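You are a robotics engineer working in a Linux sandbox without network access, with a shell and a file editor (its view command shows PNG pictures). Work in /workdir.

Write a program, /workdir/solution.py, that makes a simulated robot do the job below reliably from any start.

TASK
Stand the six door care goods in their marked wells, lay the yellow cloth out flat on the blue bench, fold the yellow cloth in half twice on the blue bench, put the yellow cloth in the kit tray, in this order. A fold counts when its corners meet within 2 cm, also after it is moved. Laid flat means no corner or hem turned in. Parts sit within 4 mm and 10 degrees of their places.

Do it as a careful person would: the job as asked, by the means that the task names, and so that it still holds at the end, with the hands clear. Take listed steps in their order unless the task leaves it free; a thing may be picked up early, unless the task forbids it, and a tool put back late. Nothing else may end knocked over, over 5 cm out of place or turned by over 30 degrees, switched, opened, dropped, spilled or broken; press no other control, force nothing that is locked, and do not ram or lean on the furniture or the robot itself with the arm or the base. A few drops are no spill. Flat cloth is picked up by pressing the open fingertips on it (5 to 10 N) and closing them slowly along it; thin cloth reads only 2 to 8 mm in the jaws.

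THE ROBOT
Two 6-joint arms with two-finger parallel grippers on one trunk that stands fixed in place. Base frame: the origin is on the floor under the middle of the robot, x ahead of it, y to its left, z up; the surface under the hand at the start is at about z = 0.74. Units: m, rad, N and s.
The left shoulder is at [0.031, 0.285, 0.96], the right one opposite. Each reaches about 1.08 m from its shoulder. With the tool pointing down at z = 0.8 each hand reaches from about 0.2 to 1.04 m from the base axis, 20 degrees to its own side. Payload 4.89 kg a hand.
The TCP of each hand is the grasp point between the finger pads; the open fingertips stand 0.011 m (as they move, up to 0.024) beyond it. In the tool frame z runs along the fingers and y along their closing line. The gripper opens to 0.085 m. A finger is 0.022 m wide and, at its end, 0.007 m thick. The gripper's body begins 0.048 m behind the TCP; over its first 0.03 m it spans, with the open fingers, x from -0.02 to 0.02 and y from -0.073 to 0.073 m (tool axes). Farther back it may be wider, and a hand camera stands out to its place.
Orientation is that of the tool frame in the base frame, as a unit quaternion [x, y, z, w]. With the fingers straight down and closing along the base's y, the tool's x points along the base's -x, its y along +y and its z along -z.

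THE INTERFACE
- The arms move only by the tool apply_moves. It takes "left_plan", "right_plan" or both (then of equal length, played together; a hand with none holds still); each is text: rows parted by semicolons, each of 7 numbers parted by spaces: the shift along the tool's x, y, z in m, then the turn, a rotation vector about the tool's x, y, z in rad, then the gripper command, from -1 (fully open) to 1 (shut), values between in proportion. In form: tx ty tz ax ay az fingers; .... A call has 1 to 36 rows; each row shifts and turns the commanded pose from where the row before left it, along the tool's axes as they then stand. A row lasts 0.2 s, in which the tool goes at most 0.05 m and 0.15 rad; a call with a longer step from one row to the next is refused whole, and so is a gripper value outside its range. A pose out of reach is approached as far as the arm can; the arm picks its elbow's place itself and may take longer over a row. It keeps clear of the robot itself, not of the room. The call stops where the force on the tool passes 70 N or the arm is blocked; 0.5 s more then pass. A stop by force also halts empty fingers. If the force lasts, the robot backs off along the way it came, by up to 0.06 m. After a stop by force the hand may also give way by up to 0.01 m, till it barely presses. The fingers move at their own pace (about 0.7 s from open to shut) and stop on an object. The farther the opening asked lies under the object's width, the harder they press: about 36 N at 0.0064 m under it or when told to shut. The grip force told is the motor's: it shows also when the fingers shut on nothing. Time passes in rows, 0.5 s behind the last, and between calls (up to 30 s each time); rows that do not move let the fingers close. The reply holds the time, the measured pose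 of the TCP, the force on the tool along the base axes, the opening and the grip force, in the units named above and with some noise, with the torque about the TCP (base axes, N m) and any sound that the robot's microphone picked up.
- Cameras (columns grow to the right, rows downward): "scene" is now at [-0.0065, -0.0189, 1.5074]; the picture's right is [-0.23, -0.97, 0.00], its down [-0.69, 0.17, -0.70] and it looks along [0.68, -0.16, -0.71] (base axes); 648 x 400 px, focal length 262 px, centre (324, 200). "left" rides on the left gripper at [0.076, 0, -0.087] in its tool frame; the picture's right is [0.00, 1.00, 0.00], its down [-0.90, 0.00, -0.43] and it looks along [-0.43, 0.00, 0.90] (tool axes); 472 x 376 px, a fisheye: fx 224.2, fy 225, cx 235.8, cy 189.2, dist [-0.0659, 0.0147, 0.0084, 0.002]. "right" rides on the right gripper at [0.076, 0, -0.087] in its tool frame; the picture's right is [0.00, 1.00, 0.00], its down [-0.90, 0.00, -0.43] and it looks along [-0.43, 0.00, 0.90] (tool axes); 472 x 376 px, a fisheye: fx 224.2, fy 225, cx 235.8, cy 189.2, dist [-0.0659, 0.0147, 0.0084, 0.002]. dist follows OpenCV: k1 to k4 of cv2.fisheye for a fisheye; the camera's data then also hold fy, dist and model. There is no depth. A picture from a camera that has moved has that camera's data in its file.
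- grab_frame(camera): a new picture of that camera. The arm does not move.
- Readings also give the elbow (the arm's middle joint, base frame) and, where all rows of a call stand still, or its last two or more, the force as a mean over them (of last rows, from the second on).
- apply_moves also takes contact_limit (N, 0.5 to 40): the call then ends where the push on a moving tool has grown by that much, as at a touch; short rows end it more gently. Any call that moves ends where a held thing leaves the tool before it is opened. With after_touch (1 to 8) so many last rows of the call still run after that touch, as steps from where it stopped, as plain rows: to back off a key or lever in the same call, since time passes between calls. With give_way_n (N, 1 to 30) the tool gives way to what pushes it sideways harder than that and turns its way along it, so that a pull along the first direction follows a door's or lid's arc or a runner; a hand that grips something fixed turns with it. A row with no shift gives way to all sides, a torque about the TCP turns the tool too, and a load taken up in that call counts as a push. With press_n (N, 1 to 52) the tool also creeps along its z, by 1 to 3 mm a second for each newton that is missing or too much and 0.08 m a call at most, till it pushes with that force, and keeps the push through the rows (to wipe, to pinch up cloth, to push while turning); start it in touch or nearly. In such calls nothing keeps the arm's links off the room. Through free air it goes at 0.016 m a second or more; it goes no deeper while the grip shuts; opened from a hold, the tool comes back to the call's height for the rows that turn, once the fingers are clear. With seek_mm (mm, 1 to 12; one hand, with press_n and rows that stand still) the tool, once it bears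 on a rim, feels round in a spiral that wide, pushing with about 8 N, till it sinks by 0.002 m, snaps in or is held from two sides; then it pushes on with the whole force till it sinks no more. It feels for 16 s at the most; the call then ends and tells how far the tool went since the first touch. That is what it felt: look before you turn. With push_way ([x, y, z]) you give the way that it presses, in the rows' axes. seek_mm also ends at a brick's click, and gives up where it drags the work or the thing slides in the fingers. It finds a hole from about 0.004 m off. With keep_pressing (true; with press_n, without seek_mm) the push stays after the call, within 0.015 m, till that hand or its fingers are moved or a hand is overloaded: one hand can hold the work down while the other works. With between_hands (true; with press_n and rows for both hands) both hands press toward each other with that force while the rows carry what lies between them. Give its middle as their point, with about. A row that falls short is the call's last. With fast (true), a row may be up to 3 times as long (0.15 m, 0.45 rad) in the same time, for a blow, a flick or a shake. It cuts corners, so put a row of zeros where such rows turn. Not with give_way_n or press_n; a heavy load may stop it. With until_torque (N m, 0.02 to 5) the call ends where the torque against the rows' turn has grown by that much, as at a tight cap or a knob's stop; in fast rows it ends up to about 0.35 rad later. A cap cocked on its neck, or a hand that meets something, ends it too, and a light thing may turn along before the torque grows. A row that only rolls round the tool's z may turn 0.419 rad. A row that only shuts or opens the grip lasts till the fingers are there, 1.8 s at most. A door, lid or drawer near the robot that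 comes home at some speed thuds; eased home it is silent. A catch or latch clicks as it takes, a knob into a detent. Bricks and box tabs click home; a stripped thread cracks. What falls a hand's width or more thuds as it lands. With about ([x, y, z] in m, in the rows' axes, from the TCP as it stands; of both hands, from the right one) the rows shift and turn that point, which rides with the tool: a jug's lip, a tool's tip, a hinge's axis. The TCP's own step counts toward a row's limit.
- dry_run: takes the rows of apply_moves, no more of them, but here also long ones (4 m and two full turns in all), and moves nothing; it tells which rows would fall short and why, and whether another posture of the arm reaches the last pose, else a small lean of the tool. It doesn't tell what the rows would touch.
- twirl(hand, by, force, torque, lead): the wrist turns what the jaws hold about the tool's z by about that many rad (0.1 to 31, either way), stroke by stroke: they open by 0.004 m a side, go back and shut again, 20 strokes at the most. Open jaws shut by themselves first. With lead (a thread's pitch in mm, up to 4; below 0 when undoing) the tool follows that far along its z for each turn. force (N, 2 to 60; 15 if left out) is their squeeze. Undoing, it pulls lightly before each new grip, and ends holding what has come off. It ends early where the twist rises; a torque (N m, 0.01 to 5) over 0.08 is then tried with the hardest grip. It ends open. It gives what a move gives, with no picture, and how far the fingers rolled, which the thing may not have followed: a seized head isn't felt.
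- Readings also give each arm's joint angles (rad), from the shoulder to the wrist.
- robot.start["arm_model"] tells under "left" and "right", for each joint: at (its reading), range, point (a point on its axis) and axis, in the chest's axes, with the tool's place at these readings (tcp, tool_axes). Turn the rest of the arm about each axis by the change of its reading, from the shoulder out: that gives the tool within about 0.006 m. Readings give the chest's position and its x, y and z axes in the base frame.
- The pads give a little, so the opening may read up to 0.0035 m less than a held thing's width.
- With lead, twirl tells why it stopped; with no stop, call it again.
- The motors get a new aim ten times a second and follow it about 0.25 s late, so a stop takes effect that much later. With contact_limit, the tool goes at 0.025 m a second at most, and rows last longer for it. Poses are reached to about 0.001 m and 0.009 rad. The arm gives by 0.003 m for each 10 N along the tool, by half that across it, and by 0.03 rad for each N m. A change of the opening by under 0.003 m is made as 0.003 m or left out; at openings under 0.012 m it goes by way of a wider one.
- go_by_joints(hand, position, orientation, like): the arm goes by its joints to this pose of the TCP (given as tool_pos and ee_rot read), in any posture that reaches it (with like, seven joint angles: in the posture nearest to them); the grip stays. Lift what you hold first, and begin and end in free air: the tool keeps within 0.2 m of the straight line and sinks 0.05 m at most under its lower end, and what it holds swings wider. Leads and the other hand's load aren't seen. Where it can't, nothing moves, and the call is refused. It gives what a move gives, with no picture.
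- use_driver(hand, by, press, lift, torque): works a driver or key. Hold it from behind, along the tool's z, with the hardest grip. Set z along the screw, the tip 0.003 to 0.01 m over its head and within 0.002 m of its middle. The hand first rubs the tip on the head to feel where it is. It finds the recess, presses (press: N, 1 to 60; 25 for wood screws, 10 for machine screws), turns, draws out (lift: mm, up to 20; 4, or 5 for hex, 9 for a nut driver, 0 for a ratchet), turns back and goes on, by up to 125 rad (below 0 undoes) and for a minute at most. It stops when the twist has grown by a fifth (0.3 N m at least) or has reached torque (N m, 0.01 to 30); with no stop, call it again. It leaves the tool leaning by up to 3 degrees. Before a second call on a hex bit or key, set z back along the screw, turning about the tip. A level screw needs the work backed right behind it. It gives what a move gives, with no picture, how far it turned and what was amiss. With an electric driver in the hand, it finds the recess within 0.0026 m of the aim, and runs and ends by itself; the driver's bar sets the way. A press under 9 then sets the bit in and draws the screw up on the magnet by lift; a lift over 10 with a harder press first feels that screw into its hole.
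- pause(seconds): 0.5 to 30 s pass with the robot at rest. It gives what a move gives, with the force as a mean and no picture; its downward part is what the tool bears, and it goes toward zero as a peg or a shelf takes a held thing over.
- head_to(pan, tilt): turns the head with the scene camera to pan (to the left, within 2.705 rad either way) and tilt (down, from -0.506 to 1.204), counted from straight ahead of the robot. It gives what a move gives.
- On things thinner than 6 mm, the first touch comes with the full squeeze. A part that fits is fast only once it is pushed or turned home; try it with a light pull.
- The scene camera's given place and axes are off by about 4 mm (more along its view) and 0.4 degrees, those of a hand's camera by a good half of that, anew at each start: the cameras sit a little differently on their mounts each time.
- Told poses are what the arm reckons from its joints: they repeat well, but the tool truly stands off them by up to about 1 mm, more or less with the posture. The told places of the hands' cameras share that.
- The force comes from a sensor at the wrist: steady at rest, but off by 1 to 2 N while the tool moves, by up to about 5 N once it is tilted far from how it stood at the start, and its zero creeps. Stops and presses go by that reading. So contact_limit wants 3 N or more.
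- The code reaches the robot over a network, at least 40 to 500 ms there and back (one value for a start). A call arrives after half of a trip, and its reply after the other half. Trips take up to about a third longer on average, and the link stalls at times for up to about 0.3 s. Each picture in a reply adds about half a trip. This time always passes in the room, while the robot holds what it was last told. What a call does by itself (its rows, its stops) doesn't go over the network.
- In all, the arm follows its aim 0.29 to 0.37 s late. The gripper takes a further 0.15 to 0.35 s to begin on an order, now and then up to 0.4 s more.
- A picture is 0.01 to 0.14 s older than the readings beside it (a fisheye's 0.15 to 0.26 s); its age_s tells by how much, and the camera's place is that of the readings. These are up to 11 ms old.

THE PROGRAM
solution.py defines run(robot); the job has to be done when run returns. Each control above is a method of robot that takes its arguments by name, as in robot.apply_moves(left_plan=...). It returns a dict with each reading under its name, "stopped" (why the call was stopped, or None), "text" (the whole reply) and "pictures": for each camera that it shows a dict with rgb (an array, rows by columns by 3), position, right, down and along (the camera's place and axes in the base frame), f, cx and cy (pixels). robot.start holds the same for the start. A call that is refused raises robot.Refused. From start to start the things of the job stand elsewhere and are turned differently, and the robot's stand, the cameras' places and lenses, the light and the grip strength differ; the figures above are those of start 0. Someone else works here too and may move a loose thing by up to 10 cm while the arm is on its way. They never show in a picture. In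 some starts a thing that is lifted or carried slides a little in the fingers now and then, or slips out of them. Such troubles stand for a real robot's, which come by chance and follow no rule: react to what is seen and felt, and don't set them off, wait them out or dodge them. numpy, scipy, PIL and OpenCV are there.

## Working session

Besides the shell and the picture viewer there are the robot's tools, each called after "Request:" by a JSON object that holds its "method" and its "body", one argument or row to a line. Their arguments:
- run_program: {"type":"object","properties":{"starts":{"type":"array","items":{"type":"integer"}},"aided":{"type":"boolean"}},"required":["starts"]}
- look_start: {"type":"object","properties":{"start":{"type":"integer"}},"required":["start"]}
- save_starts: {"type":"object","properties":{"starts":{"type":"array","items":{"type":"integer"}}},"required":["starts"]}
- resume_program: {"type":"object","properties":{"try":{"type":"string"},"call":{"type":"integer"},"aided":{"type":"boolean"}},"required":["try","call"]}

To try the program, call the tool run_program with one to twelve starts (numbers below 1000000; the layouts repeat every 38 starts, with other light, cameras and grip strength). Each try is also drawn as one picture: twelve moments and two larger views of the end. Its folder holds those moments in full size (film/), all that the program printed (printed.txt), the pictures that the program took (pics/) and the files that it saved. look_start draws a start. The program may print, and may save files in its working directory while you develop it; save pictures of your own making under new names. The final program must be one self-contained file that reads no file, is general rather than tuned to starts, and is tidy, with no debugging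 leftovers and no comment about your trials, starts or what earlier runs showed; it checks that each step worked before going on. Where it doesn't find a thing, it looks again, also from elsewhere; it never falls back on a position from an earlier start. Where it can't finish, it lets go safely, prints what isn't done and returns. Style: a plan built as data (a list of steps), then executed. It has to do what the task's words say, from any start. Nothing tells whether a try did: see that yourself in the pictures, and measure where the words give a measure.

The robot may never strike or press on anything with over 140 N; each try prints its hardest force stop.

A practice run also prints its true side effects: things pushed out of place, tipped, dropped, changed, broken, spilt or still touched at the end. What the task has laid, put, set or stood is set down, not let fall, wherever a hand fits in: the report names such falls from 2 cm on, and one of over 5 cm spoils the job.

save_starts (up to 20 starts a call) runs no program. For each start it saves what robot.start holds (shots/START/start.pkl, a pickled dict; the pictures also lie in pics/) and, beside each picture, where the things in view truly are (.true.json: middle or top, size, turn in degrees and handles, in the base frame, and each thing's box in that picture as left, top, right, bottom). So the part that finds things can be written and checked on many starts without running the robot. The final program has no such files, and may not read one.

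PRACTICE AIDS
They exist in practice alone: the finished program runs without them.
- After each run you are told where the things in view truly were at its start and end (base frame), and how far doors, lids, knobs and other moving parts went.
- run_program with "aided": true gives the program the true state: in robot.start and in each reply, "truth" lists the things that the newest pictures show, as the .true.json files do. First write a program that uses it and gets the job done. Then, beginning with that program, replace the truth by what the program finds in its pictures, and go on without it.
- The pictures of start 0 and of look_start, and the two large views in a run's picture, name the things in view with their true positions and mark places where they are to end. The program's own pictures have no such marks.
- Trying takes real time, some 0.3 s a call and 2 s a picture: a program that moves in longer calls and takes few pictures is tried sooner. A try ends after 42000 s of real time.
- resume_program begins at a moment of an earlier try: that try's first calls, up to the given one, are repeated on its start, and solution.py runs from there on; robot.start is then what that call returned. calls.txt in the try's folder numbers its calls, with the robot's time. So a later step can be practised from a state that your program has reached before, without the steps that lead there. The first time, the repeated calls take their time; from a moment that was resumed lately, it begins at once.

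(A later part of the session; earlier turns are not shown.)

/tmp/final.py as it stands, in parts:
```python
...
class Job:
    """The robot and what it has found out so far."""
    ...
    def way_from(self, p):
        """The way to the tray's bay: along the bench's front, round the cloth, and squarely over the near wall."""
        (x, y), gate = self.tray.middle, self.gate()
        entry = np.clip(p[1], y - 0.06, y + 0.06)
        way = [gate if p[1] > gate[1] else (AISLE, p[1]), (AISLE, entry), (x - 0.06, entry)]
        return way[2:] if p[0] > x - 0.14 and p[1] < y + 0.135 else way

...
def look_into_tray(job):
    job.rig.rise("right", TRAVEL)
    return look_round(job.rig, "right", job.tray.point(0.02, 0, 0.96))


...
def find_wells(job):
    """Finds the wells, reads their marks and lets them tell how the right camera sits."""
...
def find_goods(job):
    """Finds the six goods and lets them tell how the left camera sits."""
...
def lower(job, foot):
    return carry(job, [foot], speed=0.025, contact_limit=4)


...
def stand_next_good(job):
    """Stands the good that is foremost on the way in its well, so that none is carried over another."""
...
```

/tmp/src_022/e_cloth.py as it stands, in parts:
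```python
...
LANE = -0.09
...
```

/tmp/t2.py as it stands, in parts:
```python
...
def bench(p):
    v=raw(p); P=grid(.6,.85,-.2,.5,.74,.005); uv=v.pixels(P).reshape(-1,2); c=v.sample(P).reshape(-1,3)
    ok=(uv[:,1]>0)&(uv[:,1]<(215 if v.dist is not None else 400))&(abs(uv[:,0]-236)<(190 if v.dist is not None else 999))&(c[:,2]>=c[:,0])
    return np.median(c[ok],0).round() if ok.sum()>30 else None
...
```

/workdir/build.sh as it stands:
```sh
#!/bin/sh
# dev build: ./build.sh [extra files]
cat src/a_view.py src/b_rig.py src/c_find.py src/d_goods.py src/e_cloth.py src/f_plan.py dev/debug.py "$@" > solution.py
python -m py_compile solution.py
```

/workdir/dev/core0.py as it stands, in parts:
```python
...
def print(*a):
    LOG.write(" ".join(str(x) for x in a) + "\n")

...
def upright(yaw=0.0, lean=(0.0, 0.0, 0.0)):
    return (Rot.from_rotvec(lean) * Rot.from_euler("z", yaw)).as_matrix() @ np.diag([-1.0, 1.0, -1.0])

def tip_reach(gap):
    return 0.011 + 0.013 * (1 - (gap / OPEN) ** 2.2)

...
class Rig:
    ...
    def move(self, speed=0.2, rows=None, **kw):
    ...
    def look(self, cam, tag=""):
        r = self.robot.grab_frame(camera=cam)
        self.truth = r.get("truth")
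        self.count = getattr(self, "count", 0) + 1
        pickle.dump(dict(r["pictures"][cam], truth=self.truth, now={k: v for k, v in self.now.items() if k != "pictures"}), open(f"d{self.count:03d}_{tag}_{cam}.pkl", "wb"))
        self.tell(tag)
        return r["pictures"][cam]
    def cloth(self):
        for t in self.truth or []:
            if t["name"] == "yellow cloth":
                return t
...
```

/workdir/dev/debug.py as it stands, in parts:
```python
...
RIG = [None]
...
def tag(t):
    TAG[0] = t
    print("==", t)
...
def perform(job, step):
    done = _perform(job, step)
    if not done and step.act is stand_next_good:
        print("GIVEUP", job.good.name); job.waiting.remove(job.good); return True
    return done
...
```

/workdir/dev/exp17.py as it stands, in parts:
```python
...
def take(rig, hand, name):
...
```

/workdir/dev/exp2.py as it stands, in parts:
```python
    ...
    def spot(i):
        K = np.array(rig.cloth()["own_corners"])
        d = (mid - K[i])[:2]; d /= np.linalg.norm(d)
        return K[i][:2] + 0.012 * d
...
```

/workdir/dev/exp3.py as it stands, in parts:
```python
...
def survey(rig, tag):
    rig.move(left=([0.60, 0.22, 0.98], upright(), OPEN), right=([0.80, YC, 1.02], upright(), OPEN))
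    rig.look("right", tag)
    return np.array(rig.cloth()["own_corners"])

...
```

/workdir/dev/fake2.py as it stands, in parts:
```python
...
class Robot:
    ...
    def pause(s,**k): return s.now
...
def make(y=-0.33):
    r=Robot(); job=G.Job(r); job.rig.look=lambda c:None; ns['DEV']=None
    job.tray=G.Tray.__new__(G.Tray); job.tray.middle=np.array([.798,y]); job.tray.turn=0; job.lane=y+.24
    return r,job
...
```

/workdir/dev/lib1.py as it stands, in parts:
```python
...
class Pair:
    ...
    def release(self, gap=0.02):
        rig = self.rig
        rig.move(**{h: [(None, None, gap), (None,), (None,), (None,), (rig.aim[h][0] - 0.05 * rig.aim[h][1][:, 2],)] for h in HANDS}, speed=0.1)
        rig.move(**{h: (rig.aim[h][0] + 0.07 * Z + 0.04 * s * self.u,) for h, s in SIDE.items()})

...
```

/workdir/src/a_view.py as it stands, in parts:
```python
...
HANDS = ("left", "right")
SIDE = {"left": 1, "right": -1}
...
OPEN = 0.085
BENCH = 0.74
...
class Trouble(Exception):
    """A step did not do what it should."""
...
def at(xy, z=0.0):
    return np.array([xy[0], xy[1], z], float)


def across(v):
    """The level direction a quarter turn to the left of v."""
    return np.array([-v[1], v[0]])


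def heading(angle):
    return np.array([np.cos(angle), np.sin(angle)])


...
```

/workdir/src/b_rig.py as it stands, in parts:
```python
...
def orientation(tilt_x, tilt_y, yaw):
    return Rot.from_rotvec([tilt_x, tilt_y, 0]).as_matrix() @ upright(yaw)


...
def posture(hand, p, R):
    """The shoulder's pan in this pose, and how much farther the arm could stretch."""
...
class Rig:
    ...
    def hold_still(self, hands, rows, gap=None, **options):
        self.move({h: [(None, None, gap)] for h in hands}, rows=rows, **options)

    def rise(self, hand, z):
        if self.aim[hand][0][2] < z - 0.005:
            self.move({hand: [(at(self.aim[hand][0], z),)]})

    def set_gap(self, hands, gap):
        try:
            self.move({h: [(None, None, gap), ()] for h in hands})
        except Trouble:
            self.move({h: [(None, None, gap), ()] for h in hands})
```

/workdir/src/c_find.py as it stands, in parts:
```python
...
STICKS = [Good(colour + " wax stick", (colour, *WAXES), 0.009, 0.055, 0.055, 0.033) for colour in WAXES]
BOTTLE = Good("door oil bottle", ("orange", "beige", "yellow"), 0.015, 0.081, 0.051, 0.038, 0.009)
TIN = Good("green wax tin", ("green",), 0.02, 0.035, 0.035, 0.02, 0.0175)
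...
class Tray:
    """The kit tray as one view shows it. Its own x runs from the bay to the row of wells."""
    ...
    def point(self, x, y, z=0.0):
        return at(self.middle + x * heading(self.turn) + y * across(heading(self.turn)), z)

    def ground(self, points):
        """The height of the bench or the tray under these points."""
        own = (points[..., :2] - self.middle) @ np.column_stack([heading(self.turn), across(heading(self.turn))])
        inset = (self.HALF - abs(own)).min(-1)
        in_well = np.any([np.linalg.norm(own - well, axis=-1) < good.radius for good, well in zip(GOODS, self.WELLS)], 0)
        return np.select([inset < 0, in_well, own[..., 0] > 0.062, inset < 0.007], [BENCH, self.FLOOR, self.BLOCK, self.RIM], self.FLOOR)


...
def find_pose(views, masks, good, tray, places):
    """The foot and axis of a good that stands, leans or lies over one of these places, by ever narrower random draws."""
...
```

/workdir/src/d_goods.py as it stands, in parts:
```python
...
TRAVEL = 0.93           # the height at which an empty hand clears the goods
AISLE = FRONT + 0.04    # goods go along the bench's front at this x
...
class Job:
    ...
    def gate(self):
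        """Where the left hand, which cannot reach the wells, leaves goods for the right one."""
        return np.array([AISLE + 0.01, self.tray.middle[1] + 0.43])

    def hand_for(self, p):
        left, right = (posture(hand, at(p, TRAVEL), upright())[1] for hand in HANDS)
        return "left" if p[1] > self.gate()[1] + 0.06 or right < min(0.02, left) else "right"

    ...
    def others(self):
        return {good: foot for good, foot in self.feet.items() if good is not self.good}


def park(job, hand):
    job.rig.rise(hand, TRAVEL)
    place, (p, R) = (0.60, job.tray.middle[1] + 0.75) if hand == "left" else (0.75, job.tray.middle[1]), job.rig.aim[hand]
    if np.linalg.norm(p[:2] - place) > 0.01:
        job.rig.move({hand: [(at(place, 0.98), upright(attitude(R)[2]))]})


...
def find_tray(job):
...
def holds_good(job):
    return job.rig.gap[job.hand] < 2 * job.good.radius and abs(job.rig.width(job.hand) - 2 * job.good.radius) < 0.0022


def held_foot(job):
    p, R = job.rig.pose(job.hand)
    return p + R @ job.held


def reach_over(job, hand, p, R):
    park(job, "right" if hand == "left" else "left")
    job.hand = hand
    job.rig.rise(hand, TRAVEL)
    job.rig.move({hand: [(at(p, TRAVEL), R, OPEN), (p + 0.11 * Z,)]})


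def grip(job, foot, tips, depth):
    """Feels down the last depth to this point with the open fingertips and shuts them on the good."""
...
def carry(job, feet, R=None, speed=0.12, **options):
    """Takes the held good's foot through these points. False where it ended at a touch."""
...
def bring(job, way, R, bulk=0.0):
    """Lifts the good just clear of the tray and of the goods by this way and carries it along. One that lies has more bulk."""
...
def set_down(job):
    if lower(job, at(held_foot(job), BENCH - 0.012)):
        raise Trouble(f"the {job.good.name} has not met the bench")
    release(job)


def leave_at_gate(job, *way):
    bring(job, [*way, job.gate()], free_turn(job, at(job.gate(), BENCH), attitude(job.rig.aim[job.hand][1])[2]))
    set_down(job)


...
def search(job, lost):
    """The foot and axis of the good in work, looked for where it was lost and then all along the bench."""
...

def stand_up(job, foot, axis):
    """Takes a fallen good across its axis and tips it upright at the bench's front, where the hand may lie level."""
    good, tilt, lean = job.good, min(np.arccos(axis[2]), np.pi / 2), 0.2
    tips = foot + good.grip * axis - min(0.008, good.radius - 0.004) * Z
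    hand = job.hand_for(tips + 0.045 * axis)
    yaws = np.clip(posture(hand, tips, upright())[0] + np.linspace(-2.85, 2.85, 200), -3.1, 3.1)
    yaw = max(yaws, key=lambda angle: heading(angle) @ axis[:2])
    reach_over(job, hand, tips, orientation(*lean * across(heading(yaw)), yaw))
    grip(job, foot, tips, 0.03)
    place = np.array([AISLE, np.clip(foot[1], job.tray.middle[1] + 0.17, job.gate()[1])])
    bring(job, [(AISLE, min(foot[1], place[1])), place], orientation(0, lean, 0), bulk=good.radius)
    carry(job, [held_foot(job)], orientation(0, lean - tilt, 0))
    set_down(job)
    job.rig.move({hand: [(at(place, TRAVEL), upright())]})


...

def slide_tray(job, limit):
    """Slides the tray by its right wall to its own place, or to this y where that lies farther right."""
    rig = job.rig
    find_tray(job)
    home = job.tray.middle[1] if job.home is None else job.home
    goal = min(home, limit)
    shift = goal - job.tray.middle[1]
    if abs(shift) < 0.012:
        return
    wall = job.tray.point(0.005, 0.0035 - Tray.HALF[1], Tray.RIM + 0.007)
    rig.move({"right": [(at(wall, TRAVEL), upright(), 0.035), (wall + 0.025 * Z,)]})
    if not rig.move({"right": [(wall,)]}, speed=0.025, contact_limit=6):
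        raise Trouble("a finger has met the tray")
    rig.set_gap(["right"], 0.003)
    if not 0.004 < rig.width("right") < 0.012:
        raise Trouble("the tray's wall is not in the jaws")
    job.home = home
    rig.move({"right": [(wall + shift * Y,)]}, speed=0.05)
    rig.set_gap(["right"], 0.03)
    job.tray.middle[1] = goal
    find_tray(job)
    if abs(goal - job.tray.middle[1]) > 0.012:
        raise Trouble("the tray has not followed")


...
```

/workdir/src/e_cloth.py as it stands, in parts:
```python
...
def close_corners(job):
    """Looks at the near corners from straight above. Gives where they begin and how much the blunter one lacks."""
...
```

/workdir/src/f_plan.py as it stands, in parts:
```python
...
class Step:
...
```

```bash
cd /workdir; python - <<'EOF'
p='src/d_goods.py'
s=open(p).read()
old=s[s.index('def stand_up(job, foot, axis):'):s.index('def slide_tray(job, limit):')]
new='''def stance_over(job, foot, axis):
    """Where the fingertips take a fallen good, the hand for it and that hand's yaw."""
    tips = foot + job.good.grip * axis - min(0.008, job.good.radius - 0.004) * Z
    hand = job.hand_for(tips + 0.045 * axis)
    yaws = np.clip(posture(hand, tips, upright())[0] + np.linspace(-2.85, 2.85, 200), -3.1, 3.1)
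    return tips, hand, max(yaws, key=lambda angle: heading(angle) @ axis[:2])


def roll_clear(job, foot, axis):
    """Where a wall or another good leaves a finger no room beside a lying good, rolls it away under the shut fingertips."""
    rig, radius, (tips, hand, yaw) = job.rig, job.good.radius, stance_over(job, foot, axis)

    def blocked(side):
        beside = tips + (radius + np.linspace(0.003, 0.017, 8))[:, None, None] * side + np.linspace(-0.012, 0.012, 5)[:, None] * axis
        return np.any([job.tray.ground(beside) > tips[2]] + [np.linalg.norm((beside - there)[..., :2], axis=-1) < other.radius
                                                             for other, there in job.others().items()], 0).sum()

    way = min((s * at(across(heading(yaw))) for s in (1, -1)), key=blocked)
    if not blocked(-way):
        return False
    top = foot + job.good.body / 2 * axis + (radius + tip_reach(0)) * Z + 0.001 * way
    reach_over(job, hand, top - 0.04 * Z, upright(yaw))
    rig.set_gap([hand], 0.0)
    for start in (top, top + 0.007 * way):
        rig.move({hand: [(start + 0.012 * Z,), (start + 0.002 * Z,)]}, speed=0.06)
        rig.hold_still([hand], 3, press_n=3)
        if abs(rig.aim[hand][0][2] - top[2]) > 0.004:
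            rig.rise(hand, TRAVEL)
            raise Trouble(f"the fingertips have missed the {job.good.name}")
        rig.move({hand: [(rig.aim[hand][0] + 0.015 * way,), ()]}, speed=0.02, press_n=3)
        rig.move({hand: [(rig.aim[hand][0] + 0.012 * Z,)]}, speed=0.03)
    return True


def stand_up(job, foot, axis):
    """Takes a fallen good across its axis and tips it upright at the bench's front, where the hand may lie level."""
    (tips, hand, yaw), tilt, lean = stance_over(job, foot, axis), min(np.arccos(axis[2]), np.pi / 2), 0.2
    reach_over(job, hand, tips, orientation(*lean * across(heading(yaw)), yaw))
    grip(job, foot, tips, 0.03)
    place = np.array([AISLE, np.clip(foot[1], job.tray.middle[1] + 0.17, job.gate()[1])])
    bring(job, [(AISLE, min(foot[1], place[1])), place], orientation(0, lean, 0), bulk=job.good.radius)
    carry(job, [held_foot(job)], orientation(0, lean - tilt, 0))
    set_down(job)
    job.rig.move({hand: [(at(place, TRAVEL), upright())]})


def find_again(job):
    """The foot and axis of the good in work. Where its ends look alike, the foot is the one nearer to where it was."""
    good = job.good
    for hand in HANDS:
        park(job, hand)
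    foot, axis = search(job, job.feet[good])
    if DEV: print("REFOUND", foot + axis * good.height / 2, axis, find_pose.score, KNOWN.get(good.name))
    top = foot + good.height * axis
    fell_back = abs(axis[2]) < 0.2 and (top - foot)[:2] @ (job.feet[good] - (foot + top) / 2)[:2] > 0
    if good is not BOTTLE and (axis[2] < -0.2 or fell_back):
        foot, axis = top, -axis
    job.feet[good] = foot
    return foot, axis


def regain_good(job):
    """After a mishap: a good that is still held is put back on the bench. Then it is looked for, and stood up if need be."""
    good = job.good
    if job.held is not None and holds_good(job):
        leave_at_gate(job, (AISLE, min(held_foot(job)[1], job.gate()[1])))
        find_tray(job)
    elif job.held is not None:
        stop = held_foot(job)
        job.feet[good], job.held = stop + np.clip(job.feet[good] - stop, -0.03, 0.03), None
    job.rig.set_gap([job.hand], 2 * good.radius + 0.016)
    foot, axis = find_again(job)
    for _ in range(2):
        if abs(axis[2]) < 0.2 and roll_clear(job, foot, axis):
            foot, axis = find_again(job)
    if axis[2] < 0.95:
        if DEV: tag("standup")
        stand_up(job, foot, axis)


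'''
s=s.replace(old,new)
open(p,'w').write(s)
EOF
cat dev/exp18.py | head -60; cat dev/ld.py; cat dev/fake2.py | head -80
```

```text
def run(robot):
    job = Job(robot); rig = job.rig
    try:
        tag("wells"); find_wells(job); tag("goods"); find_goods(job)
        rnd = np.random.default_rng(int(abs(job.feet[TIN]).sum() * 1e6))
        def views(t):
            tag(t); park(job, "left"); rig.rise("right", TRAVEL)
            look_round(rig, "right", job.tray.point(-0.005, 0.04, 0.95))
        views("ref")
        tray = job.tray
        places = [(-0.1315, 0.1095, (0.66, -0.75)), (-0.1315, -0.03, (1, 0)), (0.0655, 0.08, (1, 0)), (0.0655, -0.06, (1, 0)), (0.105, 0.033, (1, 0)), (-0.03, 0.1095, (0, -1))]
        places = [places[k] for k in rnd.permutation(6)]
        for n in range(6):
            def distance(good):
                return np.linalg.norm(np.diff([job.feet[good][:2], *job.way_from(job.feet[good])], axis=0), axis=1).sum()
            job.good, gate = min(job.waiting, key=distance), job.route()[0]
            good = job.good; tag("t")
            try:
                foot = job.feet[good]
                if foot[1] > gate[1] + 0.06 or spare_reach("right", at(foot, TRAVEL), upright()) < 0.02:
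                    take(job, "left"); set_down(job, [gate])
                take(job, "right")
                x, y, way = places[n]; way = at(way)
                spot = tray.point(x, y, CARRY) + way * rnd.choice([-1, 1]) * good.radius * rnd.uniform(0.45, 1.05)
                moving = rnd.random() < 0.4
                carry(job, [at(xy, CARRY + 0.06) for xy in job.way_from(job.feet[good])[:-1]] + [spot - moving * 0.04 * way + 0.06 * Z], upright(np.pi / 2), speed=0.2)
                carry(job, [spot - moving * 0.04 * way])
                print("DROP", good.name, spot, moving)
                if moving:
                    p = rig.aim["right"][0]
                    rig.play({"right": [(p + way * 0.02 * k, upright(np.pi / 2), 2 * good.radius + (0.016 if k > 1 else -0.004)) for k in range(1, 4)]}, {})
                rig.set_gap(["right"], 2 * good.radius + 0.03)
            except Trouble as e:
                print("TROUBLE", e); rig.set_gap([job.hand], 0.06)
            job.held = None; job.waiting.remove(good); job.feet.pop(good)
            views("drop" + good.name.split()[0])
    except Exception:
        print(traceback.format_exc())
import sys,glob,pickle,os,numpy as np
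sys.path.insert(0,'/workdir/dev')
from vis import ortho,save
np.set_printoptions(precision=4,suppress=True,linewidth=220)
def source(*names):
    ns={'DEV':None}; exec(''.join(open(f'/workdir/src/{n}.py').read() for n in names),ns); return ns
def pics(pat): return [dict(pickle.load(open(f,'rb')),file=f.split('runs/')[1]) for f in sorted(glob.glob('/workdir/runs/'+pat))]
def starts(run): return sorted(int(d.split('start')[-1]) for d in glob.glob(f'/workdir/runs/{run}_start*'))
def things(p): return {t['name']:t for t in p['truth'] or [] if 'centre' in t}
"""Kinematic stand-in for the whole program: checks rows, reach, joints and code paths."""
import sys,pickle,numpy as np,glob,os,builtins
from scipy.spatial.transform import Rotation as Rot
sys.path.insert(0,'/workdir/dev'); import kin
os.makedirs('/tmp/fk',exist_ok=True); os.chdir('/tmp/fk')
ns={}; exec(open('/workdir/solution.py').read(),ns); G=type('G',(),{'__getattr__':lambda s,k:ns[k]})()
np.set_printoptions(precision=3,suppress=True,linewidth=200)
class Robot:
    class Refused(Exception): pass
    thick=0.002; label=''
    def __init__(s):
        s.start=pickle.load(open('/workdir/shots/5/start.pkl','rb')); s.now={k:v for k,v in s.start.items() if k!='pictures'}
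        s.arm={h:kin.Arm(s.start,h) for h in ('left','right')}
        for h,a in s.arm.items(): a.ik(a.tcp,a.R0)
    def pause(s,**k): return s.now
    def grab_frame(s,camera): return dict(pictures={camera:s.start['pictures'][camera]})
    def apply_moves(s,**k):
        s.now=dict(s.now,stopped=None); hs=[h for h in ('left','right') if h+'_plan' in k]; warn={}
        for rows in zip(*[k[h+'_plan'].split(';') for h in hs]):
            if 'contact_limit' in k and len(hs)==2 and abs(s.now['left_tool_pos'][1]-s.now['right_tool_pos'][1])>0.25: s.now['stopped']='touch'; break
            for h,r in zip(hs,rows):
                p=np.array(s.now[h+'_tool_pos']); R=Rot.from_quat(s.now[h+'_ee_rot'])
                r=np.array(r.split(),float); assert np.linalg.norm(r[:3])<=0.05 and np.linalg.norm(r[3:6])<=0.15,(r,s.label)
                p=p+R.apply(r[:3]); R=R*Rot.from_rotvec(r[3:6]); m=ns['posture'](h,p,R.as_matrix())[1]; e,room,j=s.arm[h].ik(p,R.as_matrix())
                if m<0.012: warn['REACH'+h]=min(warn.get('REACH'+h,(9,)),(round(m,3),p.round(3).tolist()))
                if room<0.03: warn['JOINT'+h]=min(warn.get('JOINT'+h,(9,)),(round(room,3),j,p.round(3).tolist()))
                s.now[h+'_tool_pos']=p; s.now[h+'_ee_rot']=R.as_quat(); s.now[h+'_grip_width']=max(s.thick,(1-r[6])/2*0.085); s.now[h+'_grasp_force']=20
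            d=kin.gap(*s.arm.values())
            if d<0.045: warn['ARMS']=min(warn.get('ARMS',(9,)),(round(d,3),np.round(s.now['left_tool_pos'],3).tolist(),np.round(s.now['right_tool_pos'],3).tolist()))
        if k.get('contact_limit')==4: s.now['stopped']='touch'
        for w,v in warn.items(): print(s.label,w,*v)
        rows=k[hs[0]+'_plan'].split(';'); assert len(rows)<=36
        s.now['t']+=0.2*len(rows)+0.7
        return s.now
def make(y=-0.33):
    r=Robot(); job=G.Job(r); job.rig.look=lambda c:None; ns['DEV']=None
    job.tray=G.Tray.__new__(G.Tray); job.tray.middle=np.array([.798,y]); job.tray.turn=0; job.lane=y+.24
    return r,job
if 'goods' in sys.argv:
  for ty in (-.33,-.23):
    for xy in ((.70,0),(.82,-.06),(.82,.08),(.62,0),(.62,.2),(.62,.45),(.8,.42),(.65,.6),(.8,.8),(.62,.85),(.75,-.2)):
      for yaw in (0,1.57,-1.57,3.1,-3.1):
        r,job=make(ty); good=job.good=G.STICKS[0]; r.thick=2*good.radius; r.label=f"{ty} {xy} {yaw}"
        for h in G.HANDS: G.park(job,h)
        foot=np.array([xy[0],ty+xy[1],.752]); job.feet={good:foot}
        G.stand_up(job,foot,G.at(G.heading(yaw)))
  print('held',job.feet,r.arm['right'].rng)
if 'cloth' in sys.argv:
  class Sq:
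    def __init__(s,x0,x1,y0,y1,sh):
        s.corners=s.tips=s.inside=np.array([[x0,y1],[x1,y1],[x1,y0],[x0,y0]]); s.middle=s.corners.mean(0); s.sh=sh; s.blunt=np.zeros(4); s.area=1
    def shape(s,*a): return s.sh
    def near_corners(s): return list(s.corners[[0,3]])
  for ty in (-.33,-.23):
    r,job=make(ty); L=G.LANE; nxt=[None]
    def Out(view,z,window=None,least=0,beside=None):
        if window is not None: x,y=window[0]+0.03,(window[2]+window[3])/2; return Sq(x,x+.1,y,y,'')
        return nxt[0]
    ns['Outline']=Out
    flat,wide,long,quarter=Sq(.605,.897,L-.146,L+.146,'flat'),Sq(.6,.746,L-.146,L+.146,'wide'),Sq(.596,.888,L-.045,L+.105,'long'),Sq(.602,.75,L-.05,L+.1,'quarter')
    for f,a,b in ((G.draw_out,flat,flat),(G.first_fold,flat,wide),(G.turn_lengthwise,wide,long),(G.second_fold,long,quarter),(G.stow,quarter,Sq(.69,.84,ty-.073,ty+.073,'quarter'))):
        r.label=f"{ty} {f.__name__}"; nxt[0]=a; G.survey(job); nxt[0]=b; t=r.now['t']; f(job); print(r.label,round(r.now['t']-t))
    r.label='corners'; nxt[0]=flat; G.survey(job); G.close_corners(job); G.smooth_corners(job,flat.corners[[0,3]]); G.survey(job)
    for a,b in (((.68,-.05),(.68,-.09)),((.66,-.05),(.78,-.1)),((.78,-.05),(.66,-.1)),((.78,-.05),(.66,-.14)),((.62,-.0),(.74,-.05))):
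        r.label=f'heap {a} {b}'; flat.pinch_spots=lambda *k:[np.array(a),np.array(b)]; G.open_heap(job); G.survey(job)
    for c in (flat,wide,long,quarter):
        r.label=f"{ty} back {c.sh}"; nxt[0]=c; G.survey(job); G.take_near_edge(job,.018,alike=c is wide); c.corners-=[.025,0]; G.regain_cloth(job)
  for x0,x1,ya,yb in ((.605,.9,-.24,-.2),(.605,.9,-.2,-.24),(.61,.9,-.2,-.2),(.6,.89,-.25,-.25),(.62,.91,-.17,-.17)):
        r.label=f"side {x0} {ya} {yb}"; c=Sq(x0,x1,ya,0.04,'loose'); c.corners[2,1]=yb; nxt[0]=c; G.survey(job); G.draw_by_side(job)
if 'seat' in sys.argv:
    r,job=make(); job.wells=dict(zip(G.GOODS,G.Tray.WELLS)); job.waiting=list(G.GOODS)
    job.feet={g:np.array([.65+.04*k,.05+.09*k,.74]) for k,g in enumerate(G.GOODS)}
    ns['pinpoint']=lambda v,g,f:(setattr(r,'thick',2*g.radius),f)[1]; ns['find_well']=lambda v,g,p:G.at(p,G.Tray.BLOCK)
    for k in range(6):
        r.label=f'seat{k}'; t=r.now['t']; G.stand_next_good(job); print(job.good.name,job.feet[job.good],round(r.now['t']-t))
    n=[0]
    def fp(views,masks,good,tray,places):
        n[0]+=1; print('search',len(places),places.mean(0))
        if n[0]<5: raise G.Trouble('no')
        return np.array([.7,-.3,.755]),np.array([1.,0,0])
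```

```bash
cd /workdir; cat > dev/exp25.py <<'EOF'


def flap_look(robot):
    job = Job(robot); rig = job.rig
    job.tray = Tray.__new__(Tray); job.tray.middle, job.tray.turn = np.array([0.795, -0.43]), 0.0
    tag("flap"); survey(job); ends, lack = close_corners(job)
    c = [t for t in TRUTH[0] if t["name"] == "yellow cloth"][0]; print(c)
    for hand, k in (("right", 3), ("right", 2), ("left", 0), ("left", 1)):
        other = "left" if hand == "right" else "right"
        rig.move({other: [(np.array([0.6, LANE + SIDE[other] * 0.36, 0.98]),)]})
        p = at(job.cloth.corners[k], BENCH + 0.06)
        rig.rise(hand, 0.9)
        tag(f"c{k}")
        for yaw in (-np.pi / 2 * SIDE[hand], 0):
            rig.move({hand: [(p + 0.03 * Z, upright(yaw), OPEN), (p,)]}); rig.look(hand)
        rig.rise(hand, 0.95)


def wall_test(robot):
    job = Job(robot); rig = job.rig
    tag("wells"); find_wells(job); tag("goods"); find_goods(job)
    rnd = np.random.default_rng(int(abs(job.feet[TIN]).sum() * 1e6))
    walls = [((-0.03, -0.106), Y), ((-0.03, 0.106), -Y), ((-0.128, 0.0), X), ((0.062, 0.0), -X)]
    done = 0
    while job.waiting and done < 3:
        job.attempt = 0
        job.good = good = min(job.waiting, key=lambda g: np.linalg.norm(np.diff([job.feet[g][:2], *job.way_from(job.feet[g])], axis=0), axis=1).sum())
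        step = Step("good", stand_next_good, regain_good, 8)
        if good is TIN or (done == 2 and good is not BOTTLE and BOTTLE in job.waiting):
            perform(job, step); continue
        done += 1
        (x, y), inward = walls[rnd.integers(4)]; along = at(across(inward)) * rnd.choice([-1, 1])
        wall = job.tray.point(x, y, Tray.FLOOR); spot = wall + (good.radius + 0.022) * inward - 0.035 * along
        yaw = 0.0 if abs(inward[1]) else np.pi / 2
        print("WALLTEST", good.name, wall, inward, along)
        try:
            tag("ref"); job.before = look_into_tray(job); tag("setup")
            if job.hand_for(job.feet[good]) == "left":
                take(job, "left"); leave_at_gate(job)
            take(job, "right")
            bring(job, [*job.way_from(job.feet[good]), spot[:2]], upright(np.pi / 2 - yaw))
            lower(job, spot - 0.008 * Z); release(job)
            push = spot + (good.height - 0.01 + tip_reach(0)) * Z
            rig.move({"right": [(at(push - 0.032 * along, TRAVEL), upright(yaw), 0.0), (push - 0.032 * along,)]})
            rig.move({"right": [(push + 0.006 * along,)]}, speed=0.03)
            rig.rise("right", 0.9); rig.robot.pause(seconds=2); rig.look("right")
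            c = np.array(KNOWN[good.name]["centre"]); off = (c - wall) @ inward
            print("TOPPLED", KNOWN[good.name])
            if off < 0.1:
                p = at(c + (good.radius + 0.022) * inward, Tray.FLOOR + good.radius - 0.003 + tip_reach(0))
                rig.move({"right": [(at(p, 0.9),), (p + 0.03 * Z,)]})
                if rig.move({"right": [(p,)]}, speed=0.025, contact_limit=5):
                    rig.move({"right": [(p - (off + 0.022 - good.radius - 0.0078) * inward,)]}, speed=0.02)
                    rig.robot.pause(seconds=1)
                    rig.move({"right": [(rig.aim["right"][0] + 0.003 * inward,)]}, speed=0.02)
                rig.rise("right", 0.9); rig.look("right")
            print("BYWALL", (np.array(KNOWN[good.name]["centre"]) - wall) @ inward - good.radius, KNOWN[good.name])
        except Trouble as e:
            print("SETUP TROUBLE", e)
        for job.attempt in range(1, 6):
            try:
                tag("rescue"); regain_good(job); stand_next_good(job); print("RESCUED after", job.attempt); break
            except Trouble as e:
                print("TROUBLE", e)
        else:
            print("GIVEUP"); job.waiting.remove(good); break


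def run(robot):
    try:
        (flap_look if robot.start["t"] > 100 else wall_test)(robot)
        tag("final"); RIG[0].look("right")
    except Exception:
        print(traceback.format_exc())
EOF
./build.sh dev/exp25.py; export OMP_NUM_THREADS=1; python - <<'EOF'
import sys; sys.argv=['x']
exec(open('/workdir/dev/fake2.py').read())
for ty in (-.33,):
  for good in (G.STICKS[0],G.BOTTLE):
    for (x,y),inw in (((-0.03,-0.106),G.Y),((-0.03,.106),-G.Y),((-.128,0),G.X),((.062,0),-G.X),((-.135,0),-G.X)):
      for s in (1,-1):
        for off in (0,0.012,0.02):
          r,job=make(ty); job.good=good; r.thick=0; r.label=f"{x} {y} {s} {off}"
          for h in G.HANDS: G.park(job,h)
          axis=s*G.at(G.across(inw)); foot=job.tray.point(x,y,(G.Tray.FLOOR if x>-.13 else G.BENCH)+good.radius)+inw*(good.radius+off)-axis*good.body/2; job.feet={good:foot}
          p0=None
          res=G.roll_clear(job,foot,axis)
          print(good.name[:5],r.label,res,(job.rig.aim['right'][0]-foot)@inw if res else '')
EOF
```

```text
white -0.03 -0.106 1 0 True 0.022907130868915104
white -0.03 -0.106 1 0.012 True 0.02286861105739113
white -0.03 -0.106 1 0.02 False 
white -0.03 -0.106 -1 0 True 0.022998519362265935
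white -0.03 -0.106 -1 0.012 True 0.023000244471001796
white -0.03 -0.106 -1 0.02 False 
white -0.03 0.106 1 0 True 0.022999730816321673
white -0.03 0.106 1 0.012 True 0.022997419172333528
white -0.03 0.106 1 0.02 False 
white -0.03 0.106 -1 0 True 0.022461760749167115
white -0.03 0.106 -1 0.012 True 0.022375300178217455
white -0.03 0.106 -1 0.02 False 
white -0.128 0 1 0 True 0.022997442624671627
white -0.128 0 1 0.012 True 0.0229981961758976
white -0.128 0 1 0.02 False 
white -0.128 0 -1 0 True 0.022997912177176616
white -0.128 0 -1 0.012 True 0.022998609298995998
white -0.128 0 -1 0.02 False 
white 0.062 0 1 0 True 0.02300011676231495
white 0.062 0 1 0.012 True 0.02299978761430832
white 0.062 0 1 0.02 False 
white 0.062 0 -1 0 True 0.02299980025520132
white 0.062 0 -1 0.012 True 0.022999728695376143
white 0.062 0 -1 0.02 False 
white -0.135 0 1 0 True 0.02299875686810582
white -0.135 0 1 0.012 True 0.02299877527798977
white -0.135 0 1 0.02 False 
white -0.135 0 -1 0 True 0.022998420582729828
white -0.135 0 -1 0.012 True 0.02299854361482967
white -0.135 0 -1 0.02 False 
door  -0.03 -0.106 1 0 True 0.022894034054960932
door  -0.03 -0.106 1 0.012 True 0.022851946198067796
door  -0.03 -0.106 1 0.02 False 
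door  -0.03 -0.106 -1 0 True 0.02300023612222768
door  -0.03 -0.106 -1 0.012 True 0.022997776368761547
door  -0.03 -0.106 -1 0.02 False 
door  -0.03 0.106 1 0 True 0.022999218124010068
door  -0.03 0.106 1 0.012 True 0.02299931838800312
door  -0.03 0.106 1 0.02 False 
door  -0.03 0.106 -1 0 True 0.022422291230174474
door  -0.03 0.106 -1 0.012 True 0.022332383735986783
door  -0.03 0.106 -1 0.02 False 
door  -0.128 0 1 0 True 0.023000346914793468
door  -0.128 0 1 0.012 True 0.022999951543276165
door  -0.128 0 1 0.02 False 
door  -0.128 0 -1 0 True 0.02299946890873983
door  -0.128 0 -1 0.012 True 0.022999582342557168
door  -0.128 0 -1 0.02 False 
door  0.062 0 1 0 True 0.02300015856123061
door  0.062 0 1 0.012 True 0.02299985449800357
door  0.062 0 1 0.02 False 
door  0.062 0 -1 0 True 0.02299933081484762
door  0.062 0 -1 0.012 True 0.022999103715388047
door  0.062 0 -1 0.02 False 
door  -0.135 0 1 0 True 0.023000431495582396
door  -0.135 0 1 0.012 True 0.022999714100775837
door  -0.135 0 1 0.02 False 
door  -0.135 0 -1 0 True 0.02299948511474814
door  -0.135 0 -1 0.012 True 0.022999603225844156
door  -0.135 0 -1 0.02 False 
```

Request:
{"method": "run_program", "body": {
  "starts": [40,42,44,46,47,49,50,51],
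  "aided": true
}}

```text
start 40: the program ran to its end; ended at 896 s after 465 calls; force stops 0; side effects: none; picture: runs/036_start40/film.png
truly, at the start (base frame, m): white wax stick middle [0.797, 0.241, 0.767], turned -97.0 degrees; beige wax stick middle [0.739, 0.277, 0.767], turned 25.0 degrees; red wax stick middle [0.671, 0.471, 0.767], turned -143.0 degrees; brown wax stick middle [0.745, 0.168, 0.767], turned -6.0 degrees; door oil bottle middle [0.845, 0.196, 0.78], turned -95.0 degrees; green wax tin middle [0.771, 0.426, 0.757], turned 77.0 degrees; yellow cloth middle [0.795, -0.07, 0.755], its own corners [[0.709, -0.049, 0.741], [0.695, -0.118, 0.749], [0.876, -0.065, 0.741], [0.849, 0.037, 0.748]], 32% lying open; blue bench top [0.84, -0.08, 0.74], turned -90.0 degrees; kit tray top [0.762, -0.33, 0.746], turned -90.0 degrees; kit tray middle [0.795, -0.33, 0.755], turned -90.0 degrees; care kit leaflet middle [0.99, 0.298, 0.873], turned -89.0 degrees
truly, at the end (base frame, m): white wax stick middle [0.901, -0.238, 0.773], turned -97.0 degrees; beige wax stick middle [0.9, -0.268, 0.773], turned -8.0 degrees; red wax stick middle [0.671, 0.471, 0.767], turned -143.0 degrees; brown wax stick middle [0.9, -0.329, 0.773], turned -137.0 degrees; door oil bottle middle [0.9, -0.367, 0.786], turned 136.0 degrees; green wax tin middle [0.771, 0.426, 0.757], turned 77.0 degrees; yellow cloth middle [0.795, -0.07, 0.755], its own corners [[0.709, -0.049, 0.741], [0.695, -0.118, 0.749], [0.876, -0.065, 0.741], [0.849, 0.037, 0.748]], 32% lying open; blue bench top [0.84, -0.08, 0.74], turned -90.0 degrees; kit tray top [0.762, -0.332, 0.746], turned -90.0 degrees; kit tray middle [0.795, -0.332, 0.755], turned -90.0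 degrees; care kit leaflet middle [0.99, 0.298, 0.873], turned -89.0 degrees

start 42: the program ran to its end; ended at 1112 s after 581 calls; force stops 0; side effects: none; picture: runs/036_start42/film.png
truly, at the start (base frame, m): white wax stick middle [0.82, 0.347, 0.767], turned -83.0 degrees; beige wax stick middle [0.751, 0.383, 0.767], turned -8.0 degrees; red wax stick middle [0.736, 0.305, 0.767], turned -149.0 degrees; brown wax stick middle [0.804, 0.265, 0.767], turned -114.0 degrees; door oil bottle middle [0.752, 0.456, 0.78], turned 20.0 degrees; green wax tin middle [0.677, 0.27, 0.757], turned 14.0 degrees; yellow cloth middle [0.811, -0.033, 0.755], its own corners [[0.724, 0.029, 0.741], [0.707, -0.053, 0.749], [0.887, -0.078, 0.741], [0.89, 0.059, 0.741]], 36% lying open; blue bench top [0.84, -0.08, 0.74], turned -90.0 degrees; kit tray top [0.762, -0.33, 0.746], turned -90.0 degrees; kit tray middle [0.795, -0.33, 0.755], turned -90.0 degrees
truly, at the end (base frame, m): white wax stick middle [0.908, -0.239, 0.773], turned -84.0 degrees; beige wax stick middle [0.907, -0.269, 0.773], turned -10.0 degrees; red wax stick middle [0.909, -0.301, 0.773], turned -129.0 degrees; brown wax stick middle [0.907, -0.332, 0.773], turned 98.0 degrees; door oil bottle middle [0.909, -0.368, 0.786], turned 83.0 degrees; green wax tin middle [0.908, -0.416, 0.763], turned 12.0 degrees; yellow cloth middle [0.811, -0.033, 0.755], its own corners [[0.724, 0.029, 0.741], [0.707, -0.053, 0.749], [0.887, -0.078, 0.741], [0.89, 0.059, 0.741]], 36% lying open; blue bench top [0.84, -0.08, 0.74], turned -90.0 degrees; kit tray top [0.769, -0.334, 0.746], turned -90.0 degrees; kit tray middle [0.802, -0.334, 0.755], turned -90.0 degrees; care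 kit leaflet middle [0.954, 0.301, 0.873], turned -91.0 degrees

start 44: the program ran to its end; ended at 1000 s after 455 calls; force stops 0; side effects: none; picture: runs/036_start44/film.png
truly, at the start (base frame, m): white wax stick middle [0.641, 0.253, 0.767], turned -125.0 degrees; beige wax stick middle [0.845, 0.302, 0.767], turned 173.0 degrees; red wax stick middle [0.698, 0.157, 0.767], turned -52.0 degrees; brown wax stick middle [0.732, 0.301, 0.767], turned 48.0 degrees; door oil bottle middle [0.84, 0.136, 0.78], turned -47.0 degrees; green wax tin middle [0.806, 0.383, 0.757], turned -6.0 degrees; yellow cloth middle [0.776, -0.054, 0.757], its own corners [[0.72, 0.011, 0.741], [0.675, -0.03, 0.755], [0.845, -0.099, 0.741], [0.847, 0.01, 0.741]], 30% lying open; kit tray top [0.762, -0.33, 0.746], turned -90.0 degrees; kit tray middle [0.795, -0.33, 0.755], turned -90.0 degrees
truly, at the end (base frame, m): white wax stick middle [0.898, -0.235, 0.773], turned 27.0 degrees; beige wax stick middle [0.845, 0.302, 0.767], turned 173.0 degrees; red wax stick middle [0.899, -0.295, 0.773], turned 100.0 degrees; brown wax stick middle [0.732, 0.301, 0.767], turned 48.0 degrees; door oil bottle middle [0.899, -0.363, 0.786], turned -117.0 degrees; green wax tin middle [0.806, 0.383, 0.757], turned -6.0 degrees; yellow cloth middle [0.776, -0.054, 0.757], its own corners [[0.72, 0.011, 0.741], [0.675, -0.03, 0.755], [0.845, -0.099, 0.741], [0.847, 0.01, 0.741]], 30% lying open; blue bench top [0.84, -0.08, 0.74], turned -90.0 degrees; kit tray top [0.759, -0.327, 0.746], turned -90.0 degrees; kit tray middle [0.792, -0.327, 0.755], turned -90.0 degrees; care kit leaflet middle [0.987, 0.295, 0.873], turned -89.0 degrees

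start 46: the program ran to its end; ended at 1022 s after 550 calls; force stops 0; side effects: none; picture: runs/036_start46/film.png
truly, at the start (base frame, m): white wax stick middle [0.834, 0.462, 0.767], turned 29.0 degrees; beige wax stick middle [0.702, 0.337, 0.767], turned -79.0 degrees; red wax stick middle [0.672, 0.289, 0.767], turned 105.0 degrees; brown wax stick middle [0.823, 0.19, 0.767], turned 12.0 degrees; door oil bottle middle [0.8, 0.385, 0.78], turned -54.0 degrees; green wax tin middle [0.725, 0.161, 0.757], turned -67.0 degrees; yellow cloth middle [0.853, -0.085, 0.758], its own corners [[0.762, -0.021, 0.748], [0.752, -0.105, 0.745], [0.945, -0.111, 0.741], [0.87, -0.01, 0.745]], 30% lying open; blue bench top [0.84, -0.08, 0.74], turned -90.0 degrees; kit tray top [0.762, -0.33, 0.746], turned -90.0 degrees; kit tray middle [0.795, -0.33, 0.755], turned -90.0 degrees
truly, at the end (base frame, m): white wax stick middle [0.834, 0.462, 0.767], turned 29.0 degrees; beige wax stick middle [0.9, -0.267, 0.773], turned -79.0 degrees; red wax stick middle [0.898, -0.298, 0.773], turned 137.0 degrees; brown wax stick middle [0.899, -0.329, 0.773], turned -123.0 degrees; door oil bottle middle [0.899, -0.366, 0.786], turned 17.0 degrees; green wax tin middle [0.898, -0.414, 0.763], turned -64.0 degrees; yellow cloth middle [0.853, -0.085, 0.758], its own corners [[0.762, -0.021, 0.748], [0.752, -0.105, 0.745], [0.945, -0.111, 0.741], [0.87, -0.01, 0.745]], 30% lying open; blue bench top [0.84, -0.08, 0.74], turned -90.0 degrees; kit tray top [0.76, -0.331, 0.746], turned -90.0 degrees; kit tray middle [0.793, -0.331, 0.755], turned -90.0 degrees; care kit leaflet middle [0.985, 0.295, 0.873], turned -92.0 degrees

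start 47: the program ran to its end; ended at 753 s after 410 calls; force stops 0; side effects: none; picture: runs/036_start47/film.png
truly, at the start (base frame, m): white wax stick middle [0.795, 0.071, 0.767], turned -113.0 degrees; beige wax stick middle [0.855, 0.363, 0.767], turned -17.0 degrees; red wax stick middle [0.63, 0.454, 0.767], turned -72.0 degrees; brown wax stick middle [0.673, 0.136, 0.767], turned -60.0 degrees; door oil bottle middle [0.832, 0.285, 0.78], turned 96.0 degrees; green wax tin middle [0.785, 0.392, 0.757], turned 31.0 degrees; yellow cloth middle [0.886, -0.052, 0.755], its own corners [[0.821, -0.018, 0.741], [0.792, -0.089, 0.749], [0.977, -0.053, 0.741], [0.882, 0.028, 0.741]], 27% lying open; blue bench top [0.84, -0.08, 0.74], turned -90.0 degrees; kit tray top [0.762, -0.33, 0.746], turned -90.0 degrees; kit tray middle [0.795, -0.33, 0.755], turned -90.0 degrees; care kit leaflet middle [0.987, 0.3, 0.873], turned -90.0 degrees
truly, at the end (base frame, m): white wax stick middle [0.896, -0.235, 0.773], turned 138.0 degrees; beige wax stick middle [0.855, 0.363, 0.767], turned -17.0 degrees; red wax stick middle [0.63, 0.454, 0.767], turned -72.0 degrees; brown wax stick middle [0.895, -0.328, 0.773], turned -171.0 degrees; door oil bottle middle [0.895, -0.366, 0.786], turned -64.0 degrees; green wax tin middle [0.785, 0.392, 0.757], turned 31.0 degrees; yellow cloth middle [0.886, -0.052, 0.755], its own corners [[0.821, -0.018, 0.741], [0.792, -0.089, 0.749], [0.977, -0.053, 0.741], [0.882, 0.028, 0.741]], 27% lying open; blue bench top [0.84, -0.08, 0.74], turned -90.0 degrees; kit tray top [0.756, -0.33, 0.746], turned -90.0 degrees; kit tray middle [0.789, -0.33, 0.755], turned -90.0 degrees; care kit leaflet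 middle [0.987, 0.3, 0.873], turned -90.0 degrees

start 49: the program ran to its end; ended at 831 s after 464 calls; force stops 0; side effects: none; picture: runs/036_start49/film.png
truly, at the start (base frame, m): white wax stick middle [0.66, 0.121, 0.767], turned -135.0 degrees; beige wax stick middle [0.697, 0.197, 0.767], turned -128.0 degrees; red wax stick middle [0.792, 0.43, 0.767], turned 72.0 degrees; brown wax stick middle [0.838, 0.355, 0.767], turned -16.0 degrees; door oil bottle middle [0.659, 0.425, 0.78], turned -109.0 degrees; green wax tin middle [0.783, 0.369, 0.757], turned -44.0 degrees; yellow cloth middle [0.788, -0.048, 0.756], its own corners [[0.709, -0.005, 0.741], [0.685, -0.076, 0.748], [0.878, -0.073, 0.741], [0.882, 0.028, 0.741]], 31% lying open; blue bench top [0.84, -0.08, 0.74], turned -90.0 degrees; kit tray top [0.762, -0.33, 0.746], turned -90.0 degrees; kit tray middle [0.795, -0.33, 0.755], turned -90.0 degrees; care kit leaflet middle [0.987, 0.3, 0.873], turned -90.0 degrees
truly, at the end (base frame, m): white wax stick middle [0.899, -0.237, 0.773], turned 28.0 degrees; beige wax stick middle [0.898, -0.269, 0.773], turned 10.0 degrees; red wax stick middle [0.792, 0.43, 0.767], turned 72.0 degrees; brown wax stick middle [0.899, -0.331, 0.773], turned -14.0 degrees; door oil bottle middle [0.9, -0.368, 0.786], turned 141.0 degrees; green wax tin middle [0.901, -0.415, 0.763], turned -43.0 degrees; yellow cloth middle [0.788, -0.048, 0.756], its own corners [[0.709, -0.005, 0.741], [0.685, -0.076, 0.748], [0.878, -0.073, 0.741], [0.882, 0.028, 0.741]], 31% lying open; blue bench top [0.84, -0.08, 0.74], turned -90.0 degrees; kit tray top [0.761, -0.334, 0.746], turned -89.0 degrees; kit tray middle [0.794, -0.333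, 0.755], turned -89.0 degrees; care kit leaflet middle [0.987, 0.3, 0.873], turned -90.0 degrees

start 50: the program ran to its end; ended at 664 s after 367 calls; force stops 0; side effects: care tray is still touched; picture: runs/036_start50/film.png
truly, at the start (base frame, m): white wax stick middle [0.758, 0.427, 0.767], turned -10.0 degrees; beige wax stick middle [0.708, 0.171, 0.767], turned 99.0 degrees; red wax stick middle [0.846, 0.144, 0.767], turned -57.0 degrees; brown wax stick middle [0.829, 0.437, 0.767], turned -154.0 degrees; door oil bottle middle [0.848, 0.195, 0.78], turned -13.0 degrees; green wax tin middle [0.711, 0.279, 0.757], turned -48.0 degrees; yellow cloth middle [0.838, -0.074, 0.755], its own corners [[0.781, -0.032, 0.741], [0.746, -0.087, 0.75], [0.926, -0.108, 0.741], [0.862, 0.012, 0.741]], 27% lying open; blue bench top [0.84, -0.08, 0.74], turned -90.0 degrees; kit tray top [0.762, -0.33, 0.746], turned -90.0 degrees; kit tray middle [0.795, -0.33, 0.755], turned -90.0 degrees
truly, at the end (base frame, m): white wax stick middle [0.758, 0.427, 0.767], turned -10.0 degrees; beige wax stick middle [0.847, -0.33, 0.755], turned 0.0 degrees; red wax stick middle [0.846, 0.144, 0.767], turned -57.0 degrees; brown wax stick middle [0.829, 0.437, 0.767], turned -154.0 degrees; door oil bottle middle [0.848, 0.195, 0.78], turned -13.0 degrees; green wax tin middle [0.711, 0.279, 0.757], turned -48.0 degrees; yellow cloth middle [0.838, -0.074, 0.755], its own corners [[0.781, -0.032, 0.741], [0.746, -0.087, 0.75], [0.926, -0.108, 0.741], [0.862, 0.012, 0.741]], 27% lying open; blue bench top [0.84, -0.08, 0.74], turned -90.0 degrees; kit tray top [0.762, -0.33, 0.746], turned -90.0 degrees; kit tray middle [0.795, -0.33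, 0.755], turned -90.0 degrees; care kit leaflet middle [0.987, 0.3, 0.873], turned -90.0 degrees

start 51: the program ran to its end; ended at 525 s after 283 calls; force stops 0; side effects: none; picture: runs/036_start51/film.png
truly, at the start (base frame, m): white wax stick middle [0.761, 0.402, 0.767], turned 139.0 degrees; beige wax stick middle [0.81, 0.428, 0.767], turned 87.0 degrees; red wax stick middle [0.682, 0.432, 0.767], turned 37.0 degrees; brown wax stick middle [0.777, 0.187, 0.767], turned -73.0 degrees; door oil bottle middle [0.68, 0.171, 0.78], turned -125.0 degrees; green wax tin middle [0.81, 0.283, 0.757], turned -81.0 degrees; yellow cloth middle [0.832, -0.074, 0.758], its own corners [[0.752, -0.033, 0.741], [0.743, -0.12, 0.75], [0.918, -0.076, 0.741], [0.824, -0.001, 0.741]], 26% lying open; blue bench top [0.84, -0.08, 0.74], turned -90.0 degrees; kit tray top [0.762, -0.33, 0.746], turned -90.0 degrees; care kit leaflet middle [0.988, 0.305, 0.873], turned -89.0 degrees; kit tray middle [0.795, -0.33, 0.755], turned -90.0 degrees
truly, at the end (base frame, m): white wax stick middle [0.901, -0.236, 0.773], turned 138.0 degrees; beige wax stick middle [0.81, 0.428, 0.767], turned 87.0 degrees; red wax stick middle [0.682, 0.432, 0.767], turned 37.0 degrees; brown wax stick middle [0.9, -0.329, 0.773], turned -80.0 degrees; door oil bottle middle [0.9, -0.366, 0.786], turned 153.0 degrees; green wax tin middle [0.901, -0.413, 0.763], turned -81.0 degrees; yellow cloth middle [0.832, -0.074, 0.758], its own corners [[0.752, -0.033, 0.741], [0.743, -0.12, 0.75], [0.918, -0.076, 0.741], [0.824, -0.001, 0.741]], 26% lying open; blue bench top [0.84, -0.08, 0.74], turned -90.0 degrees; kit tray top [0.762, -0.331, 0.746], turned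 -90.0 degrees; kit tray middle [0.795, -0.331, 0.755], turned -90.0 degrees; care kit leaflet middle [0.988, 0.305, 0.873], turned -89.0 degrees
```

Request:
{"method": "resume_program", "body": {
  "try": "035_start108",
  "call": 658,
  "aided": true
}}

```text
start 108: the program ran to its end; ended at 1271 s after 35 calls; force stops 1, the hardest at 84 N; side effects: care leaflet is still touched; picture: runs/037_start108/film.png
truly, at the start (base frame, m): white wax stick middle [0.787, 0.106, 0.767], turned 51.0 degrees; beige wax stick middle [0.714, 0.165, 0.767], turned 109.0 degrees; red wax stick middle [0.808, 0.214, 0.767], turned 30.0 degrees; brown wax stick middle [0.767, 0.375, 0.767], turned -141.0 degrees; door oil bottle middle [0.706, 0.374, 0.78], turned 59.0 degrees; green wax tin middle [0.691, 0.311, 0.757], turned 65.0 degrees; yellow cloth middle [0.828, -0.05, 0.757], its own corners [[0.759, -0.002, 0.741], [0.727, -0.063, 0.75], [0.914, -0.089, 0.741], [0.836, 0.017, 0.752]], 30% lying open; blue bench top [0.84, -0.08, 0.74], turned -90.0 degrees; kit tray top [0.762, -0.33, 0.746], turned -90.0 degrees; kit tray middle [0.795, -0.33, 0.755], turned -90.0 degrees; care kit leaflet middle [0.966, 0.294, 0.873], turned -85.0 degrees
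truly, at the end (base frame, m): white wax stick middle [0.9, -0.333, 0.773], turned 52.0 degrees; beige wax stick middle [0.9, -0.364, 0.773], turned 119.0 degrees; red wax stick middle [0.9, -0.395, 0.773], turned 33.0 degrees; brown wax stick middle [0.9, -0.426, 0.773], turned -137.0 degrees; door oil bottle middle [0.9, -0.463, 0.786], turned 61.0 degrees; green wax tin middle [0.901, -0.509, 0.763], turned 47.0 degrees; yellow cloth middle [0.763, -0.063, 0.741], its own corners [[0.617, 0.086, 0.741], [0.884, 0.048, 0.74], [0.911, -0.207, 0.741], [0.614, -0.21, 0.741]], 97% lying open; blue bench top [0.84, -0.08, 0.74], turned -90.0 degrees; kit tray top [0.762, -0.428, 0.746], turned -90.0 degrees; care kit leaflet middle [0.935, 0.269, 0.873], turned -73.0 degrees; kit tray middle [0.795, -0.428, 0.755], turned -90.0 degrees
```

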